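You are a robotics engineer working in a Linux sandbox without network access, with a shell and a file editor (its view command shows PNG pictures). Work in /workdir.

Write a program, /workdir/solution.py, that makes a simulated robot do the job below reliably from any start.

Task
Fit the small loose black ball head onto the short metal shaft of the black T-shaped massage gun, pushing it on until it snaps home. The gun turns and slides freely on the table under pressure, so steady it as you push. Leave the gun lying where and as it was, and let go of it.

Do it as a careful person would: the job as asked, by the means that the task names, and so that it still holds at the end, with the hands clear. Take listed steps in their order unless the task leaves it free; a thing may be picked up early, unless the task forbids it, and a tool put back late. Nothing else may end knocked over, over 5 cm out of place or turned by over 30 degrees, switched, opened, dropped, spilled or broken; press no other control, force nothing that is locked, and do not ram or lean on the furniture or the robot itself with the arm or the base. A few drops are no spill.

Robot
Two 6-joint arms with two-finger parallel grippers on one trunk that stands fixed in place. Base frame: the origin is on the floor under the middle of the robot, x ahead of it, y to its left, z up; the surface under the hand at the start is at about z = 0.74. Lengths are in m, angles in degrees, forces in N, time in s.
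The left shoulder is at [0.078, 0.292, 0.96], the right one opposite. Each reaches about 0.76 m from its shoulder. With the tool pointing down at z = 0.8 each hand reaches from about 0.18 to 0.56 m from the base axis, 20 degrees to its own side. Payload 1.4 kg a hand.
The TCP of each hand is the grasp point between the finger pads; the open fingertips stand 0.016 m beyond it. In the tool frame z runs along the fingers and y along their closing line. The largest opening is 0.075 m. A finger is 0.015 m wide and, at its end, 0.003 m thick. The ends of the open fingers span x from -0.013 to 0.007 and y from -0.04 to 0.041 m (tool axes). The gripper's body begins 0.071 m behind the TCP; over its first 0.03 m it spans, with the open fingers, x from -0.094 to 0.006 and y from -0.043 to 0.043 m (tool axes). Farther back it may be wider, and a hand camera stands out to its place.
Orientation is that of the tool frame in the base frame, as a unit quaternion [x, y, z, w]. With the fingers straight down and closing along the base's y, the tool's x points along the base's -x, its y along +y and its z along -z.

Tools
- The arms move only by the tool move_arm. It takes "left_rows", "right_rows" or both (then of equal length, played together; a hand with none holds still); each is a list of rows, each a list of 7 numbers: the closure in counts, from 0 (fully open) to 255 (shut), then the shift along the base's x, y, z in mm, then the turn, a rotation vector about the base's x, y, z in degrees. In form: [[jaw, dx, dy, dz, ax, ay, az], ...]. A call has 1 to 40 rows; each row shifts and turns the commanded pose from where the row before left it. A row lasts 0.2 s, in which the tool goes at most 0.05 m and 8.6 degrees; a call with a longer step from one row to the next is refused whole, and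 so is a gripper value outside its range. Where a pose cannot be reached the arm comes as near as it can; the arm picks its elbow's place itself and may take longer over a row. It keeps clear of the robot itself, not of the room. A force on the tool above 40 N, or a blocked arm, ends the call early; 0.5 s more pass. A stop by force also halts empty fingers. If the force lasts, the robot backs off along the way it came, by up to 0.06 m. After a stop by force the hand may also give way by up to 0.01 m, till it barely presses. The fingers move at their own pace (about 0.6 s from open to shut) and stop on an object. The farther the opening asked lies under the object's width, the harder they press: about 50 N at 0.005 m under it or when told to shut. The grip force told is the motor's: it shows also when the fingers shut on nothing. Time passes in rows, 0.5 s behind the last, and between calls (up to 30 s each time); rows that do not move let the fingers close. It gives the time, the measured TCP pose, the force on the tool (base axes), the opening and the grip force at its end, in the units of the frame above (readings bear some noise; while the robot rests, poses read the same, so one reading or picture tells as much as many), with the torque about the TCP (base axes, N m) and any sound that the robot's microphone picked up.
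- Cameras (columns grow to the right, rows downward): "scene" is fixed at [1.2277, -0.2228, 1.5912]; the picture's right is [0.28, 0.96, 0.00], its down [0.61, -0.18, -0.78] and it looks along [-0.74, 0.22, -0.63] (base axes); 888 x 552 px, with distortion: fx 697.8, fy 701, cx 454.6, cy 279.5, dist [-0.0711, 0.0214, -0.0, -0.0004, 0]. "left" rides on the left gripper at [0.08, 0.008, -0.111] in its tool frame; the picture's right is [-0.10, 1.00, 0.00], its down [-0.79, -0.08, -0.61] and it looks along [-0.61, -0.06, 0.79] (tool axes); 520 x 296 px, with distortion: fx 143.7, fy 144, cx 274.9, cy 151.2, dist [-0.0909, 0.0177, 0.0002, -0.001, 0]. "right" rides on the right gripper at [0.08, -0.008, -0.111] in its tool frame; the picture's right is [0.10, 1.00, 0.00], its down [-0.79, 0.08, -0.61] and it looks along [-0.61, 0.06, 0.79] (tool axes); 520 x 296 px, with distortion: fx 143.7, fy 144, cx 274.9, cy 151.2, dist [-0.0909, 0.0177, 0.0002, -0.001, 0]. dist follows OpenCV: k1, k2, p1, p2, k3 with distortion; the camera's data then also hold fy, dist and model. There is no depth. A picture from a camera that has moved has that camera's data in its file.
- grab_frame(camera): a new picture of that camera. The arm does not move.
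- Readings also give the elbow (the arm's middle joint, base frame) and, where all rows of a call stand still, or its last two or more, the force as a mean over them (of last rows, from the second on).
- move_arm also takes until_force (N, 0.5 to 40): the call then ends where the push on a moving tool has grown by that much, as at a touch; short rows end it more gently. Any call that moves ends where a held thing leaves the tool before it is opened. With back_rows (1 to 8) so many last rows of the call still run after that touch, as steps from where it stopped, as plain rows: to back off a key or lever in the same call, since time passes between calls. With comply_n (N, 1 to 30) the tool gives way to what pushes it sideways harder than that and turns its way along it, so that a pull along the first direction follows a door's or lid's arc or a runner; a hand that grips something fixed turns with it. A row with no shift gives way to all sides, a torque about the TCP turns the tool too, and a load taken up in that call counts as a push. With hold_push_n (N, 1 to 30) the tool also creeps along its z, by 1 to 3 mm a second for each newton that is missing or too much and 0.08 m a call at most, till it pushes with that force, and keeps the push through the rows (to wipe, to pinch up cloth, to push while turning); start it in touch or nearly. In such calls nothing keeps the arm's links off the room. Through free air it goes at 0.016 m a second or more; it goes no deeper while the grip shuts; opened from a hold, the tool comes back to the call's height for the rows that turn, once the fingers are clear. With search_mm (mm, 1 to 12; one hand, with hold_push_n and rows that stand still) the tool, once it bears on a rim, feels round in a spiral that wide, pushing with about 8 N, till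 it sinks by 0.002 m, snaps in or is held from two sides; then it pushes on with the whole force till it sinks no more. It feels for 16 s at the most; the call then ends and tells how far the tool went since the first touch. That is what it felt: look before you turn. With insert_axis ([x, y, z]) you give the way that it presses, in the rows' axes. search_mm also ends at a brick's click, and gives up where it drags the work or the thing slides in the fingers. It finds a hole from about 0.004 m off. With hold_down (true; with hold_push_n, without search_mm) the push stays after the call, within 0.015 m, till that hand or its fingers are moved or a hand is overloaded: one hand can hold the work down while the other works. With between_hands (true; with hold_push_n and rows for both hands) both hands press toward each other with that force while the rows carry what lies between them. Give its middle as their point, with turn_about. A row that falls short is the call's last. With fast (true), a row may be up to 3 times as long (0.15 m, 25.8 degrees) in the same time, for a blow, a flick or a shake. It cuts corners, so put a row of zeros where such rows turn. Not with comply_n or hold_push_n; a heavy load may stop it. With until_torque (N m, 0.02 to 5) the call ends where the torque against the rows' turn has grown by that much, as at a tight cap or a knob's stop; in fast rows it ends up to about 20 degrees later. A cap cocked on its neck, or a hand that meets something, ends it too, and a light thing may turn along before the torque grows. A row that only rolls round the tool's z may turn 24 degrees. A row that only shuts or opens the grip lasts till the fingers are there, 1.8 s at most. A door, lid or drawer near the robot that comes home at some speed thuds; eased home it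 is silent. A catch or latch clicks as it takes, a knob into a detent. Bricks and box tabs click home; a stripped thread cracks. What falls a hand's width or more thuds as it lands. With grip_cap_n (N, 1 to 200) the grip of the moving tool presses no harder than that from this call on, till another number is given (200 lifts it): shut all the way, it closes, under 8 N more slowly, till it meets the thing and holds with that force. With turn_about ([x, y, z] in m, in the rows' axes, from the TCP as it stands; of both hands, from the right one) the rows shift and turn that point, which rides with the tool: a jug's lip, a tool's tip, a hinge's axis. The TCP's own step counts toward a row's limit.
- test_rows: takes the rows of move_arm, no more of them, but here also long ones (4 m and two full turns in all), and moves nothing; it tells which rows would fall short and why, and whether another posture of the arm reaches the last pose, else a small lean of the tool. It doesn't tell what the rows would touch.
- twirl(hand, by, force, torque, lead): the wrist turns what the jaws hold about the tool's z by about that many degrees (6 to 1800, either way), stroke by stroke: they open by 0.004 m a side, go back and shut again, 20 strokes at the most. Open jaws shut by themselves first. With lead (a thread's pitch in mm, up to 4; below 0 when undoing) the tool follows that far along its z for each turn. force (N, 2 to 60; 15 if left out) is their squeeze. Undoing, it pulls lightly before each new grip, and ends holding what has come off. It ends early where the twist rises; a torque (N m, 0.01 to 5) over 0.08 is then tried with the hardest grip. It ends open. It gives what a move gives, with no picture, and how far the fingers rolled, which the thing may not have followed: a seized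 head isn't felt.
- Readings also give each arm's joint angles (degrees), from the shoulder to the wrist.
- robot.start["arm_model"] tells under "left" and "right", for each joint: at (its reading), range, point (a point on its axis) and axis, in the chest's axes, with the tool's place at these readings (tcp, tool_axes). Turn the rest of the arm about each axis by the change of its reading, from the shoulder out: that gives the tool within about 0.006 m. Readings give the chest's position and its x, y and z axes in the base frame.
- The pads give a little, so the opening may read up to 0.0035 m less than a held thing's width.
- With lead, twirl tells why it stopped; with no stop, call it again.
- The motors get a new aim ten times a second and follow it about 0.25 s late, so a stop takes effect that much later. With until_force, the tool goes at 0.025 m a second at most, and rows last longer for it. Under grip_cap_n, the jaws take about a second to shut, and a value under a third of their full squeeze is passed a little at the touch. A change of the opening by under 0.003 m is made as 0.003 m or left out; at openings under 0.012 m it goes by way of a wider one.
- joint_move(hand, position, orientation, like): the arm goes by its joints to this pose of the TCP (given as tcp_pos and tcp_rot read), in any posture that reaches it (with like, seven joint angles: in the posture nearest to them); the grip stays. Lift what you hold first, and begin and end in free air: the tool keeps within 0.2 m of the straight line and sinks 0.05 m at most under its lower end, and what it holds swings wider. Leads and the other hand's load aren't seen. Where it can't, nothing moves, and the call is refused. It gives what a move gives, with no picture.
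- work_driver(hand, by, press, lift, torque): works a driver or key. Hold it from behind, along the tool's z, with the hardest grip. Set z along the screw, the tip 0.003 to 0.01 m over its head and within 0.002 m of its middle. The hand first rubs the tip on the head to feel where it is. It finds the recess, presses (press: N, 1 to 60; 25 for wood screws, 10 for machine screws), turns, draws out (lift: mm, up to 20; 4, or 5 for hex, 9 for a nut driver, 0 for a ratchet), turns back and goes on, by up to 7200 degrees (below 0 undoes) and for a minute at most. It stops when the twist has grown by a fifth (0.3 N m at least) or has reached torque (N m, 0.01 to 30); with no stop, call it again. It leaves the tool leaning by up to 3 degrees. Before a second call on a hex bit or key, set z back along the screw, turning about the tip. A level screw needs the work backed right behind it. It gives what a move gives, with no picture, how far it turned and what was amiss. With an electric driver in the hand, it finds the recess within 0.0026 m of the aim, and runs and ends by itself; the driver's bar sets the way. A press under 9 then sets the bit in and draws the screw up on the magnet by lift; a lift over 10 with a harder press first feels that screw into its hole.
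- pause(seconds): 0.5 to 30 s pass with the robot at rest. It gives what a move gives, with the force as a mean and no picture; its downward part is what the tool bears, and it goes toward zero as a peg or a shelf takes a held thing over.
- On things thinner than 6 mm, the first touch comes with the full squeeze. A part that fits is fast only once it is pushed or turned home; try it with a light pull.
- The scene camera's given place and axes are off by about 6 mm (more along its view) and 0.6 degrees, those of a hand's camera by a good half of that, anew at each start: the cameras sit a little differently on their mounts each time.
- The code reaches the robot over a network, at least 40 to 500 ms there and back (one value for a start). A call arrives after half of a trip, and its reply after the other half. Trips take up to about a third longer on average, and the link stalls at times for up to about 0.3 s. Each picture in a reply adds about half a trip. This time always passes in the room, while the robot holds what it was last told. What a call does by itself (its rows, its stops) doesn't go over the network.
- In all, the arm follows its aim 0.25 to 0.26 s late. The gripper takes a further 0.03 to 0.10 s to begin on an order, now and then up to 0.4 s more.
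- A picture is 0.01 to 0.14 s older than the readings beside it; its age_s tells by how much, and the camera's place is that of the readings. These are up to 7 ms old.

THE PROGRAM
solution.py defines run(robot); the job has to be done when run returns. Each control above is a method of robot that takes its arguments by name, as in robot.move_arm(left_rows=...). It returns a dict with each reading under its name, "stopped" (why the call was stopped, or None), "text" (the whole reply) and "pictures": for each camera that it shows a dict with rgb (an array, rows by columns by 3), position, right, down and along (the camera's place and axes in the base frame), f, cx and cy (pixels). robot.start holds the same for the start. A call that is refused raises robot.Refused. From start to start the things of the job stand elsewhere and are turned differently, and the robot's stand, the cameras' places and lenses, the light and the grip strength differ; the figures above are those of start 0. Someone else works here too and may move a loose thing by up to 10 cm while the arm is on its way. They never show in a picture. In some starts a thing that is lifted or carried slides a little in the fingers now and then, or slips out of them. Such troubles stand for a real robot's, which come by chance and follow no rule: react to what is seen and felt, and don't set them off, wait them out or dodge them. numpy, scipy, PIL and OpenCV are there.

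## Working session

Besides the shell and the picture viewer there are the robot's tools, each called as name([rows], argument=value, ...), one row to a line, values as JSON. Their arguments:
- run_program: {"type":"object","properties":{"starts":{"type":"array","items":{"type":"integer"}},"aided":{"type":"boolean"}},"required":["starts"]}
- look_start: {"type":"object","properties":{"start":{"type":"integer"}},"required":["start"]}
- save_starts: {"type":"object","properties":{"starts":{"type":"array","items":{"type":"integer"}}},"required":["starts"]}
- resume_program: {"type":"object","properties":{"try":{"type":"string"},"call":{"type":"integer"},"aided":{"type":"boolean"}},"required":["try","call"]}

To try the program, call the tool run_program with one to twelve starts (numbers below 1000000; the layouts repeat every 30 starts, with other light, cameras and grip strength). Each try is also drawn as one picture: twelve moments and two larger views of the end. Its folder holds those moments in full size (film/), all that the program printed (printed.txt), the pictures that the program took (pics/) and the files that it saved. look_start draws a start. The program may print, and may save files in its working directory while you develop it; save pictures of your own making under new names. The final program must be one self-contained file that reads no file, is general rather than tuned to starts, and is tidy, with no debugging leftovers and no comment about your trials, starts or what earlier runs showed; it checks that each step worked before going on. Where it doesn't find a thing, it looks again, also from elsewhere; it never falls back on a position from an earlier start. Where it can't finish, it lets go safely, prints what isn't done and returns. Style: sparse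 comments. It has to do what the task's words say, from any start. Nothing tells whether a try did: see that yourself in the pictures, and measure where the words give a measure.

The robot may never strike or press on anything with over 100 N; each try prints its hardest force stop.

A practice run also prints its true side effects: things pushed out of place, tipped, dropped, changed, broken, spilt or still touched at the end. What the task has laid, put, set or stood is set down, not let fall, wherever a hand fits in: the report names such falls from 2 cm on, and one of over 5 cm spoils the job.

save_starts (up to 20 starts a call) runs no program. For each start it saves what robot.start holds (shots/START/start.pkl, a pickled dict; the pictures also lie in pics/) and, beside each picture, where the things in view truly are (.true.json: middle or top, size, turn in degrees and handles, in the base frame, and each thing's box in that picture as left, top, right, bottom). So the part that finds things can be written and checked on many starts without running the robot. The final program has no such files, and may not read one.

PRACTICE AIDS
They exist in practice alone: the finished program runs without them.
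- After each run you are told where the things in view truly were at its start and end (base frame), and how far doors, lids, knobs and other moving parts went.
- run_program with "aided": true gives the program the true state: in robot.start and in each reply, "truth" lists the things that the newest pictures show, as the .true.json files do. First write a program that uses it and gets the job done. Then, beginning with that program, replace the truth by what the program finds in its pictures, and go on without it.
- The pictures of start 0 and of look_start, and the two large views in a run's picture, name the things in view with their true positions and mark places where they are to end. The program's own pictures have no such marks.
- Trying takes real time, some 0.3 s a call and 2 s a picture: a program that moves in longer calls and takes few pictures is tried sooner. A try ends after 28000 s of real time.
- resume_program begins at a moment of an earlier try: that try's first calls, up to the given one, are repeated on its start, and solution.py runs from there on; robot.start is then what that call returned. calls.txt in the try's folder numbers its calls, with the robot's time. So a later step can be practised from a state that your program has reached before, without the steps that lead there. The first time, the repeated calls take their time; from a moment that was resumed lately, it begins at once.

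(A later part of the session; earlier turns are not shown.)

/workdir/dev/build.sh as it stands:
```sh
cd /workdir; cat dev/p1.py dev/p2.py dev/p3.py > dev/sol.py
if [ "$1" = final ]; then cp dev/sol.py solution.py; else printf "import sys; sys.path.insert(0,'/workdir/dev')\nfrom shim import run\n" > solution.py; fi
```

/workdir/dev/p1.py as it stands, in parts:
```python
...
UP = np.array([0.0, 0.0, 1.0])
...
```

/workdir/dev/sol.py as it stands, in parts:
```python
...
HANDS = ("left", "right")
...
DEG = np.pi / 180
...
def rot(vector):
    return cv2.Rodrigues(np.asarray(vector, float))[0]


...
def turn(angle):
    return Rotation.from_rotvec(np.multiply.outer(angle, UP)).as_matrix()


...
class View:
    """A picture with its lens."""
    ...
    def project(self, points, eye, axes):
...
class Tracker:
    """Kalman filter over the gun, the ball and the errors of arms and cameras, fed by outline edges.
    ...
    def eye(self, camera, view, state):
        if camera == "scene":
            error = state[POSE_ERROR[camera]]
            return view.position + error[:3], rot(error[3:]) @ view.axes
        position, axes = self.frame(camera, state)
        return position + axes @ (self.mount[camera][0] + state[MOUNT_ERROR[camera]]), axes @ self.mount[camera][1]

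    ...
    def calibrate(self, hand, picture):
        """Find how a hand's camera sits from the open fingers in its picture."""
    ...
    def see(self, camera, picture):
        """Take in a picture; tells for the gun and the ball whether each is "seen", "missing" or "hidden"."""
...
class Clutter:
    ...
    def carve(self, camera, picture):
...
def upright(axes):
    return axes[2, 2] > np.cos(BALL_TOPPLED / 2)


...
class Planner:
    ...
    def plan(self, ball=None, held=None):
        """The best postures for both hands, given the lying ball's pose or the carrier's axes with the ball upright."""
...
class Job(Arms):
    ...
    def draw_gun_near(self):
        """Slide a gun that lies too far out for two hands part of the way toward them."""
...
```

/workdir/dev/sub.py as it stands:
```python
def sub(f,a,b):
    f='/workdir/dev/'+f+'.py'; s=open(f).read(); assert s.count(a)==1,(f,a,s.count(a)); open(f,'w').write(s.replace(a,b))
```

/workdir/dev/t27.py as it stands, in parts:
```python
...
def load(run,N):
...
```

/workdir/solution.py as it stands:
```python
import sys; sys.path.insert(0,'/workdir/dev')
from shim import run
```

```bash
cd /workdir/dev; bash build.sh; cat t27.py | head -20; cat > /tmp/c.py <<'EOF'
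from sol import *
import pickle,json
from PIL import Image
st,EV=pickle.load(open('/workdir/runs/076_start171/events.pkl','rb'))
k=Tracker(st)
for h in HANDS: k.calibrate(h,st['pictures'][h])
for c in('scene',*HANDS): k.see(c,st['pictures'][c])
P=Planner(k)
for c in('left','right','scene'): P.clutter.carve(c,st['pictures'][c])
for name,a,T,n,g in EV:
    if 0<n<=5 and name in('follow','see'):
        getattr(k,name)(*a)
        if name=='see': P.clutter.carve(*a)
k.state[:2]=0.345,0.177; k.state[5]=-80*DEG; P.care=4
for t in (0,28,45,60,75,90):
    print(t,[round(P.plan((np.array([.44,-.095,.755]),rot(t*DEG*(turn(a*DEG)@[1,0,0]))))['cost'],1) for a in (0,90,180,270)])
d='/workdir/runs/072_start171/pics/'
for n in('499_scene','512_scene','513_scene','533_scene'):
    g=np.asarray(Image.open(d+n+'.png').convert('RGB')); j=json.load(open(d+n+'.json')); j['rgb']=g; v=View(j)
    px=v.project(np.array([.44,-.095,.755]),*k.eye('scene',v,k.state)).astype(int)
    Image.fromarray(g[px[1]-50:px[1]+40,px[0]-60:px[0]+60]).resize((360,270)).save(f'/tmp/{n}.png')
im=Image.new('RGB',(1440,270))
for i,n in enumerate(('499_scene','512_scene','513_scene','533_scene')): im.paste(Image.open(f'/tmp/{n}.png'),(360*i,0))
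im.save('/workdir/dev/s171e.png')
EOF
PYTHONPATH=.:$PYTHONPATH python /tmp/c.py
```

```text
"""t27.py RUN N : tracker state after call N"""
import sys,pickle,os,numpy as np
os.environ['OMP_NUM_THREADS']='1'
from sol import *
from t24 import desc
np.set_printoptions(precision=0,suppress=True,linewidth=250)
def load(run,N):
    st,EV=pickle.load(open(f'/workdir/runs/{run}/events.pkl','rb')); k=Tracker(st); n=0
    for name,a,T,c,g in EV[1:]:
        if c>N: break
        if name in('see','follow'): k.gripped=set(g)
        getattr(k,name)(*a)
        if name=='see':
            n+=1
            if n==3:
                P=Planner(k)
                for cam in EVERY_CAMERA: P.clutter.carve(cam,st['pictures'][cam])
            elif 3<n<7: P.clutter.carve(*a)
    return k,P
0 [np.float64(1.9), np.float64(1.9), np.float64(1.9), np.float64(1.9)]
28 [np.float64(1.8), np.float64(10.3), np.float64(3.4), np.float64(1.4)]
45 [np.float64(1.8), inf, np.float64(11.3), np.float64(1.2)]
60 [np.float64(1.9), inf, inf, np.float64(1.2)]
75 [np.float64(2.2), inf, inf, np.float64(1.5)]
90 [inf, inf, inf, inf]
```

```bash
cd /workdir/dev; cat > /tmp/e.py <<'EOF'
from sub import sub
sub('p3', """            if np.isinf(plan["cost"]):
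                self.draw_gun_near()
                continue
""", """            if np.isinf(plan["cost"]):
                if upright(self.ball_axes):
                    self.draw_gun_near()
                else:  # settle for undoing a part of the ball's tilt
                    self.ball_axes = rot(0.35 * np.cross(self.ball_axes[:, 2], UP)) @ self.ball_axes
                continue
""")
EOF
PYTHONPATH=. python /tmp/e.py; bash build.sh
```

```text
(no output)
```

run_program(starts=[168,172,171,158,173,174], aided=true)

```text
start 168: the program ran to its end; ended at 36 s after 26 calls; force stops 0; side effects: none; picture: runs/077_start168/film.png
truly, at the start (base frame, m): massage gun middle [0.547, 0.091, 0.76], turned 128.0 degrees; ball head middle [0.47, -0.06, 0.755], turned -90.0 degrees; flask cup middle [0.658, -0.315, 0.972], turned -70.0 degrees; mate cup middle [0.658, -0.217, 0.788], turned -90.0 degrees; vacuum flask middle [0.658, -0.315, 0.857], turned -70.0 degrees
truly, at the end (base frame, m): massage gun middle [0.597, 0.05, 0.76], turned 144.0 degrees; ball head middle [0.47, -0.06, 0.755], turned -90.0 degrees; mate cup middle [0.658, -0.217, 0.788], turned -90.0 degrees; phone middle [0.747, -0.07, 0.79], turned -130.0 degrees; flask cup middle [0.658, -0.315, 0.972], turned -70.0 degrees; vacuum flask middle [0.658, -0.315, 0.857], turned -70.0 degrees; green carton middle [0.833, -0.138, 0.767], turned -130.0 degrees; carton lid middle [0.833, -0.138, 0.795], turned to -0.0 degrees (shut 0.0, open 170.0); loose steel tube middle [0.829, 0.053, 0.745], turned -90.0 degrees; loose steel tube middle [0.841, 0.028, 0.745], turned -92.0 degrees; pen middle [0.65, -0.41, 0.745], turned -30.0 degrees; flat side panel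 middle [0.715, 0.269, 0.74], its own corners [[0.609, 0.327, 0.74], [0.607, 0.215, 0.74], [0.822, 0.211, 0.74], [0.824, 0.323, 0.74]], 100% lying open; loose steel tube middle [0.875, 0.008, 0.745], turned -92.0 degrees; loose steel tube middle [0.87, 0.04, 0.745], turned -92.0 degrees; black case middle [0.795, -0.316, 0.767], turned -130.0 degrees; parts tray middle [0.57, -0.57, 0.757], turned -10.0 degrees
truly, parts that move: carton lid turns from 0 (shut) to 170 (open) degrees: -0 at the start, -0 to -0 on the way, -0 at the end
/workdir/dev/sol.py:278: RuntimeWarning: invalid value encountered in cast
  index = np.clip(np.rint(pixels), 0, np.array(image.shape[::-1]) - 1).astype(int)
^^^^^^^^^^^^^^^^^^^^^^^^
  File "/workdir/dev/sol.py", line 509, in match
    shown = view.sample(free, inner) & view.sample(free, outer)
            ~~~~~~~~~~~^^^^^^^^^^^^^
  File "/workdir/dev/sol.py", line 279, in sample
    return image[index[..., 1], index[..., 0]]
           ~~~~~^^^^^^^^^^^^^^^^^^^^^^^^^^^^^^
IndexError: index -9223372036854775808 is out of bounds for axis 0 with size 296

start 172: the program ran to its end; ended at 164 s after 107 calls; force stops 0; side effects: none; picture: runs/077_start172/film.png
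truly, at the start (base frame, m): massage gun middle [0.448, 0.161, 0.76], turned -89.0 degrees; ball head middle [0.42, -0.06, 0.755], turned -90.0 degrees; flat side panel middle [0.665, 0.269, 0.74], its own corners [[0.559, 0.327, 0.74], [0.557, 0.215, 0.74], [0.772, 0.211, 0.74], [0.774, 0.323, 0.74]], 100% lying open; inner tier steel tube middle [0.617, 0.552, 0.951], turned -164.0 degrees; panel sleeve middle [0.616, 0.556, 0.951], turned -164.0 degrees; inner tier side panel middle [0.616, 0.556, 0.85], its own corners [[0.6, 0.61, 0.758], [0.632, 0.502, 0.758], [0.632, 0.502, 0.942], [0.6, 0.61, 0.942]], 5% lying open; flat side panel middle [0.726, 0.261, 0.741], its own corners [[0.622, 0.323, 0.741], [0.615, 0.212, 0.741], [0.83, 0.198, 0.74], [0.837, 0.31, 0.74]], 100% lying open; panel sleeve middle [0.616, 0.556, 0.748], turned -164.0 degrees; mate cup middle [0.608, -0.217, 0.788], turned -90.0 degrees; flask cup middle [0.608, -0.315, 0.972], turned -70.0 degrees
truly, at the end (base frame, m): massage gun middle [0.466, 0.208, 0.76], turned -81.0 degrees; ball head middle [0.525, 0.142, 0.761], turned -122.0 degrees; flat side panel middle [0.665, 0.269, 0.74], its own corners [[0.559, 0.327, 0.74], [0.557, 0.215, 0.74], [0.772, 0.211, 0.74], [0.774, 0.323, 0.74]], 100% lying open; flat side panel middle [0.726, 0.261, 0.741], its own corners [[0.622, 0.323, 0.741], [0.615, 0.212, 0.741], [0.83, 0.198, 0.74], [0.837, 0.31, 0.74]], 100% lying open; inner tier side panel middle [0.616, 0.556, 0.85], its own corners [[0.6, 0.61, 0.758], [0.632, 0.502, 0.758], [0.632, 0.502, 0.942], [0.6, 0.61, 0.942]], 5% lying open; mate cup middle [0.608, -0.217, 0.788], turned -90.0 degrees; panel sleeve middle [0.616, 0.556, 0.951], turned -164.0 degrees; panel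 sleeve middle [0.616, 0.556, 0.748], turned -164.0 degrees; phone middle [0.697, -0.07, 0.79], turned -130.0 degrees; loose steel tube middle [0.779, 0.053, 0.745], turned -90.0 degrees; loose steel tube middle [0.791, 0.028, 0.745], turned -92.0 degrees
truly, parts that move: carton lid turns from 0 (shut) to 170 (open) degrees: -0 at the start, -0 to -0 on the way, -0 at the end

start 171: the program ran to its end; ended at 86 s after 79 calls; force stops 0; side effects: none; picture: runs/077_start171/film.png
truly, at the start (base frame, m): massage gun middle [0.426, 0.162, 0.76], turned -83.0 degrees; ball head middle [0.42, -0.11, 0.755], turned -90.0 degrees; mate cup middle [0.608, -0.267, 0.788], turned -90.0 degrees; flat side panel middle [0.665, 0.219, 0.74], its own corners [[0.559, 0.277, 0.74], [0.557, 0.165, 0.74], [0.772, 0.161, 0.74], [0.774, 0.273, 0.74]], 100% lying open; flask cup middle [0.608, -0.365, 0.972], turned -70.0 degrees; phone middle [0.697, -0.12, 0.79], turned -130.0 degrees; vacuum flask middle [0.608, -0.365, 0.857], turned -70.0 degrees; inner tier steel tube middle [0.617, 0.502, 0.951], turned -164.0 degrees; panel sleeve middle [0.616, 0.506, 0.951], turned -164.0 degrees; inner tier side panel middle [0.616, 0.506, 0.85], its own corners [[0.6, 0.56, 0.758], [0.632, 0.452, 0.758], [0.632, 0.452, 0.942], [0.6, 0.56, 0.942]], 5% lying open; flat side panel middle [0.726, 0.211, 0.741], its own corners [[0.622, 0.273, 0.741], [0.615, 0.162, 0.741], [0.83, 0.148, 0.74], [0.837, 0.26, 0.74]], 100% lying open
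truly, at the end (base frame, m): massage gun middle [0.386, 0.244, 0.76], turned -75.0 degrees; ball head middle [0.45, 0.184, 0.761], turned -68.0 degrees; inner tier side panel middle [0.616, 0.506, 0.85], its own corners [[0.6, 0.56, 0.758], [0.632, 0.452, 0.758], [0.632, 0.452, 0.942], [0.6, 0.56, 0.942]], 5% lying open; inner tier steel tube middle [0.617, 0.502, 0.748], turned -164.0 degrees; panel sleeve middle [0.616, 0.506, 0.748], turned -164.0 degrees; flat side panel middle [0.665, 0.219, 0.74], its own corners [[0.559, 0.277, 0.74], [0.557, 0.165, 0.74], [0.772, 0.161, 0.74], [0.774, 0.273, 0.74]], 100% lying open; phone middle [0.697, -0.12, 0.79], turned -130.0 degrees; flat side panel middle [0.726, 0.211, 0.741], its own corners [[0.622, 0.273, 0.741], [0.615, 0.162, 0.741], [0.83, 0.148, 0.74], [0.837, 0.26, 0.74]], 100% lying open; middle tier side panel middle [0.568, 0.671, 0.85], its own corners [[0.552, 0.725, 0.758], [0.584, 0.617, 0.758], [0.584, 0.617, 0.942], [0.552, 0.725, 0.942]], 6% lying open; loose steel tube middle [0.779, 0.003, 0.745], turned -90.0 degrees; middle tier steel tube middle [0.569, 0.667, 0.748], turned -164.0 degrees; panel sleeve middle [0.568, 0.671, 0.748], turned -164.0 degrees; loose steel tube middle [0.791, -0.022, 0.745], turned -92.0 degrees; mate cup middle [0.608, -0.267, 0.788], turned -90.0 degrees; loose steel tube middle [0.82, -0.01, 0.745], turned -92.0 degrees; loose steel tube middle [0.825, -0.042, 0.745], turned -92.0 degrees
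truly, parts that move: carton lid turns from 0 (shut) to 170 (open) degrees: -0 at the start, -0 to -0 on the way, -0 at the end

start 158: the program ran to its end; ended at 110 s after 81 calls; force stops 0; side effects: none; picture: runs/077_start158/film.png
truly, at the start (base frame, m): massage gun middle [0.57, 0.1, 0.76], turned -109.0 degrees; ball head middle [0.42, -0.06, 0.755], turned -90.0 degrees; mate cup middle [0.608, -0.217, 0.788], turned -90.0 degrees; flask cup middle [0.608, -0.315, 0.972], turned -70.0 degrees; vacuum flask middle [0.608, -0.315, 0.857], turned -70.0 degrees; phone middle [0.697, -0.07, 0.79], turned -130.0 degrees; pen middle [0.6, -0.41, 0.745], turned -30.0 degrees
truly, at the end (base frame, m): massage gun middle [0.507, 0.049, 0.76], turned -107.0 degrees; ball head middle [0.53, -0.036, 0.761], turned -114.0 degrees; flat side panel middle [0.665, 0.269, 0.74], its own corners [[0.558, 0.327, 0.74], [0.557, 0.215, 0.74], [0.771, 0.211, 0.74], [0.773, 0.323, 0.74]], 100% lying open; flat side panel middle [0.726, 0.261, 0.741], its own corners [[0.622, 0.323, 0.741], [0.615, 0.212, 0.741], [0.83, 0.199, 0.74], [0.837, 0.31, 0.74]], 100% lying open; mate cup middle [0.608, -0.217, 0.788], turned -90.0 degrees; phone middle [0.697, -0.07, 0.79], turned -130.0 degrees; loose steel tube middle [0.779, 0.054, 0.745], turned -90.0 degrees; vacuum flask middle [0.608, -0.315, 0.857], turned -70.0 degrees; loose steel tube middle [0.791, 0.028, 0.745], turned -92.0 degrees; flask cup middle [0.608, -0.315, 0.972], turned -70.0 degrees; loose steel tube middle [0.82, 0.04, 0.745], turned -92.0 degrees; loose steel tube middle [0.825, 0.008, 0.745], turned -92.0 degrees; carton lid middle [0.783, -0.138, 0.795], turned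 to -0.0 degrees (shut 0.0, open 170.0); green carton middle [0.783, -0.138, 0.767], turned -129.0 degrees; pen middle [0.6, -0.41, 0.745], turned -30.0 degrees; inner tier steel tube middle [0.617, 0.552, 0.748], turned -164.0 degrees
truly, parts that move: carton lid turns from 0 (shut) to 170 (open) degrees: -0 at the start, -0 to -0 on the way, -0 at the end

start 173: the program ran to its end; ended at 192 s after 144 calls; force stops 0; side effects: none; picture: runs/077_start173/film.png
truly, at the start (base frame, m): massage gun middle [0.342, 0.153, 0.76], turned 135.0 degrees; ball head middle [0.42, -0.06, 0.755], turned -90.0 degrees; panel sleeve middle [0.616, 0.556, 0.951], turned -164.0 degrees; flat side panel middle [0.665, 0.269, 0.74], its own corners [[0.559, 0.327, 0.74], [0.557, 0.215, 0.74], [0.772, 0.211, 0.74], [0.774, 0.323, 0.74]], 100% lying open; mate cup middle [0.608, -0.217, 0.788], turned -90.0 degrees; flask cup middle [0.608, -0.315, 0.972], turned -70.0 degrees; inner tier side panel middle [0.616, 0.556, 0.85], its own corners [[0.6, 0.61, 0.758], [0.632, 0.502, 0.758], [0.632, 0.502, 0.942], [0.6, 0.61, 0.942]], 5% lying open
truly, at the end (base frame, m): massage gun middle [0.345, 0.151, 0.76], turned 135.0 degrees; ball head middle [0.259, 0.17, 0.761], turned -19.0 degrees; flat side panel middle [0.665, 0.269, 0.74], its own corners [[0.559, 0.327, 0.74], [0.557, 0.215, 0.74], [0.772, 0.211, 0.74], [0.774, 0.323, 0.74]], 100% lying open; mate cup middle [0.608, -0.217, 0.788], turned -90.0 degrees; phone middle [0.697, -0.07, 0.79], turned -130.0 degrees; flat side panel middle [0.726, 0.261, 0.741], its own corners [[0.622, 0.323, 0.741], [0.615, 0.212, 0.741], [0.83, 0.198, 0.74], [0.837, 0.31, 0.74]], 100%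 lying open; inner tier side panel middle [0.616, 0.556, 0.85], its own corners [[0.6, 0.61, 0.758], [0.632, 0.502, 0.758], [0.632, 0.502, 0.942], [0.6, 0.61, 0.942]], 5% lying open
truly, parts that move: carton lid turns from 0 (shut) to 170 (open) degrees: -0 at the start, -0 to -0 on the way, -0 at the end

start 174: the program ran to its end; ended at 92 s after 80 calls; force stops 0; side effects: none; picture: runs/077_start174/film.png
truly, at the start (base frame, m): massage gun middle [0.464, 0.203, 0.76], turned -7.0 degrees; ball head middle [0.42, -0.06, 0.755], turned -90.0 degrees; inner tier steel tube middle [0.617, 0.552, 0.951], turned -164.0 degrees; panel sleeve middle [0.616, 0.556, 0.951], turned -164.0 degrees; inner tier side panel middle [0.616, 0.556, 0.85], its own corners [[0.6, 0.61, 0.758], [0.632, 0.502, 0.758], [0.632, 0.502, 0.942], [0.6, 0.61, 0.942]], 5% lying open; flat side panel middle [0.665, 0.269, 0.74], its own corners [[0.559, 0.327, 0.74], [0.557, 0.215, 0.74], [0.772, 0.211, 0.74], [0.774, 0.323, 0.74]], 100% lying open; inner tier steel tube middle [0.617, 0.552, 0.748], turned -164.0 degrees; panel sleeve middle [0.616, 0.556, 0.748], turned -164.0 degrees; flat side panel middle [0.726, 0.261, 0.741], its own corners [[0.622, 0.323, 0.741], [0.615, 0.212, 0.741], [0.83, 0.198, 0.74], [0.837, 0.31, 0.74]], 100% lying open; mate cup middle [0.608, -0.217, 0.788], turned -90.0 degrees; middle tier steel tube middle [0.569, 0.717, 0.951], turned -164.0 degrees; panel sleeve middle [0.568, 0.721, 0.951], turned -164.0 degrees; middle tier side panel middle [0.568, 0.721, 0.85], its own corners [[0.552, 0.775, 0.758], [0.584, 0.667, 0.758], [0.584, 0.667, 0.942], [0.552, 0.775, 0.942]], 6% lying open; flask cup middle [0.608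, -0.315, 0.972], turned -70.0 degrees
truly, at the end (base frame, m): massage gun middle [0.407, 0.234, 0.76], turned -5.0 degrees; phone middle [0.697, -0.07, 0.79], turned -130.0 degrees; ball head middle [0.486, 0.274, 0.761], turned -30.0 degrees; mate cup middle [0.608, -0.217, 0.788], turned -90.0 degrees; loose steel tube middle [0.779, 0.053, 0.745], turned -90.0 degrees; loose steel tube middle [0.791, 0.028, 0.745], turned -92.0 degrees; carton lid middle [0.783, -0.138, 0.795], turned to -0.0 degrees (shut 0.0, open 170.0); green carton middle [0.783, -0.138, 0.767], turned -130.0 degrees; loose steel tube middle [0.82, 0.04, 0.745], turned -92.0 degrees; loose steel tube middle [0.825, 0.008, 0.745], turned -92.0 degrees; flat side panel middle [0.665, 0.269, 0.74], its own corners [[0.559, 0.327, 0.74], [0.557, 0.215, 0.74], [0.772, 0.211, 0.74], [0.774, 0.323, 0.74]], 100% lying open; inner tier side panel middle [0.616, 0.556, 0.85], its own corners [[0.6, 0.61, 0.758], [0.632, 0.502, 0.758], [0.632, 0.502, 0.942], [0.6, 0.61, 0.942]], 5% lying open; flat side panel middle [0.726, 0.261, 0.741], its own corners [[0.622, 0.323, 0.741], [0.615, 0.212, 0.741], [0.83, 0.198, 0.74], [0.837, 0.31, 0.74]], 100% lying open; vacuum flask middle [0.608, -0.315, 0.857], turned -70.0 degrees; inner tier steel tube middle [0.617, 0.552, 0.748], turned -164.0 degrees; panel sleeve middle [0.616, 0.556, 0.748], turned -164.0 degrees
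truly, parts that move: carton lid turns from 0 (shut) to 170 (open) degrees: -0 at the start, -0 to -0 on the way, -0 at the end
```

```bash
cd /workdir; tail -40 runs/077_start168/log.txt; ls runs/077_start168; wc -l dev/p1.py dev/p2.py dev/p3.py
```

```text
    self.slide_gun(self.take_both(), 0.012)
                   ~~~~~~~~~~~~~~^^
  File "/workdir/dev/shim.py", line 61, in g
    try: return f(s,*a,**k)
                ~^^^^^^^^^^
  File "/workdir/dev/sol.py", line 1267, in take_both
    self.fetch_ball()
    ~~~~~~~~~~~~~~~^^
  File "/workdir/dev/shim.py", line 61, in g
    try: return f(s,*a,**k)
                ~^^^^^^^^^^
  File "/workdir/dev/sol.py", line 1219, in fetch_ball
    if self.close_in(hand, "ball", BALL_IN_TOOL, grasp, BALL_SLACK, BALL_STAGES):
       ~~~~~~~~~~~~~^^^^^^^^^^^^^^^^^^^^^^^^^^^^^^^^^^^^^^^^^^^^^^^^^^^^^^^^^^^^
  File "/workdir/dev/shim.py", line 61, in g
    try: return f(s,*a,**k)
                ~^^^^^^^^^^
  File "/workdir/dev/sol.py", line 1197, in close_in
    report = self.line_up(hand, point, grasp, wide * slack, height)
  File "/workdir/dev/sol.py", line 1180, in line_up
    report = self.look(hand)
  File "/workdir/dev/sol.py", line 1128, in look
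    reports = [self.tracker.see(camera, self.picture(camera)) for camera in cameras]
               ~~~~~~~~~~~~~~~~^^^^^^^^^^^^^^^^^^^^^^^^^^^^^^
  File "/workdir/dev/shim.py", line 42, in g
    try: r=f(s,*a)
           ~^^^^^^
  File "/workdir/dev/sol.py", line 604, in see
    fit, shown = self.match(camera, view, thing, guess, free, np.zeros((1, 3)), 0.004)
                 ~~~~~~~~~~^^^^^^^^^^^^^^^^^^^^^^^^^^^^^^^^^^^^^^^^^^^^^^^^^^^^^^^^^^^
  File "/workdir/dev/sol.py", line 509, in match
    shown = view.sample(free, inner) & view.sample(free, outer)
            ~~~~~~~~~~~^^^^^^^^^^^^^
  File "/workdir/dev/sol.py", line 279, in sample
    return image[index[..., 1], index[..., 0]]
           ~~~~~^^^^^^^^^^^^^^^^^^^^^^^^^^^^^^
IndexError: index -9223372036854775808 is out of bounds for axis 0 with size 296
GUNS [(1, 0.547, 0.091, 128.0, 0.782), (2, 0.547, 0.091, 128.0, 0.782), (8, 0.597, 0.05, 144.0, 0.782), (11, 0.597, 0.05, 144.0, 0.782), (14, 0.597, 0.05, 144.0, 0.782), (17, 0.597, 0.05, 144.0, 0.782), (20, 0.597, 0.05, 144.0, 0.782), (21, 0.597, 0.05, 144.0, 0.782), (22, 0.597, 0.05, 144.0, 0.782), (23, 0.597, 0.05, 144.0, 0.782), (24, 0.597, 0.05, 144.0, 0.782), (25, 0.597, 0.05, 144.0, 0.782)]
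BALLZ [0.74, 0.77]
END 26 36.1 (array([ -7.9, 116.6,  -6. ]), 0)
calls.txt
events.pkl
film
film.png
log.txt
pics
printed.txt
solution.py
  694 dev/p1.py
  262 dev/p2.py
  574 dev/p3.py
 1530 total
```

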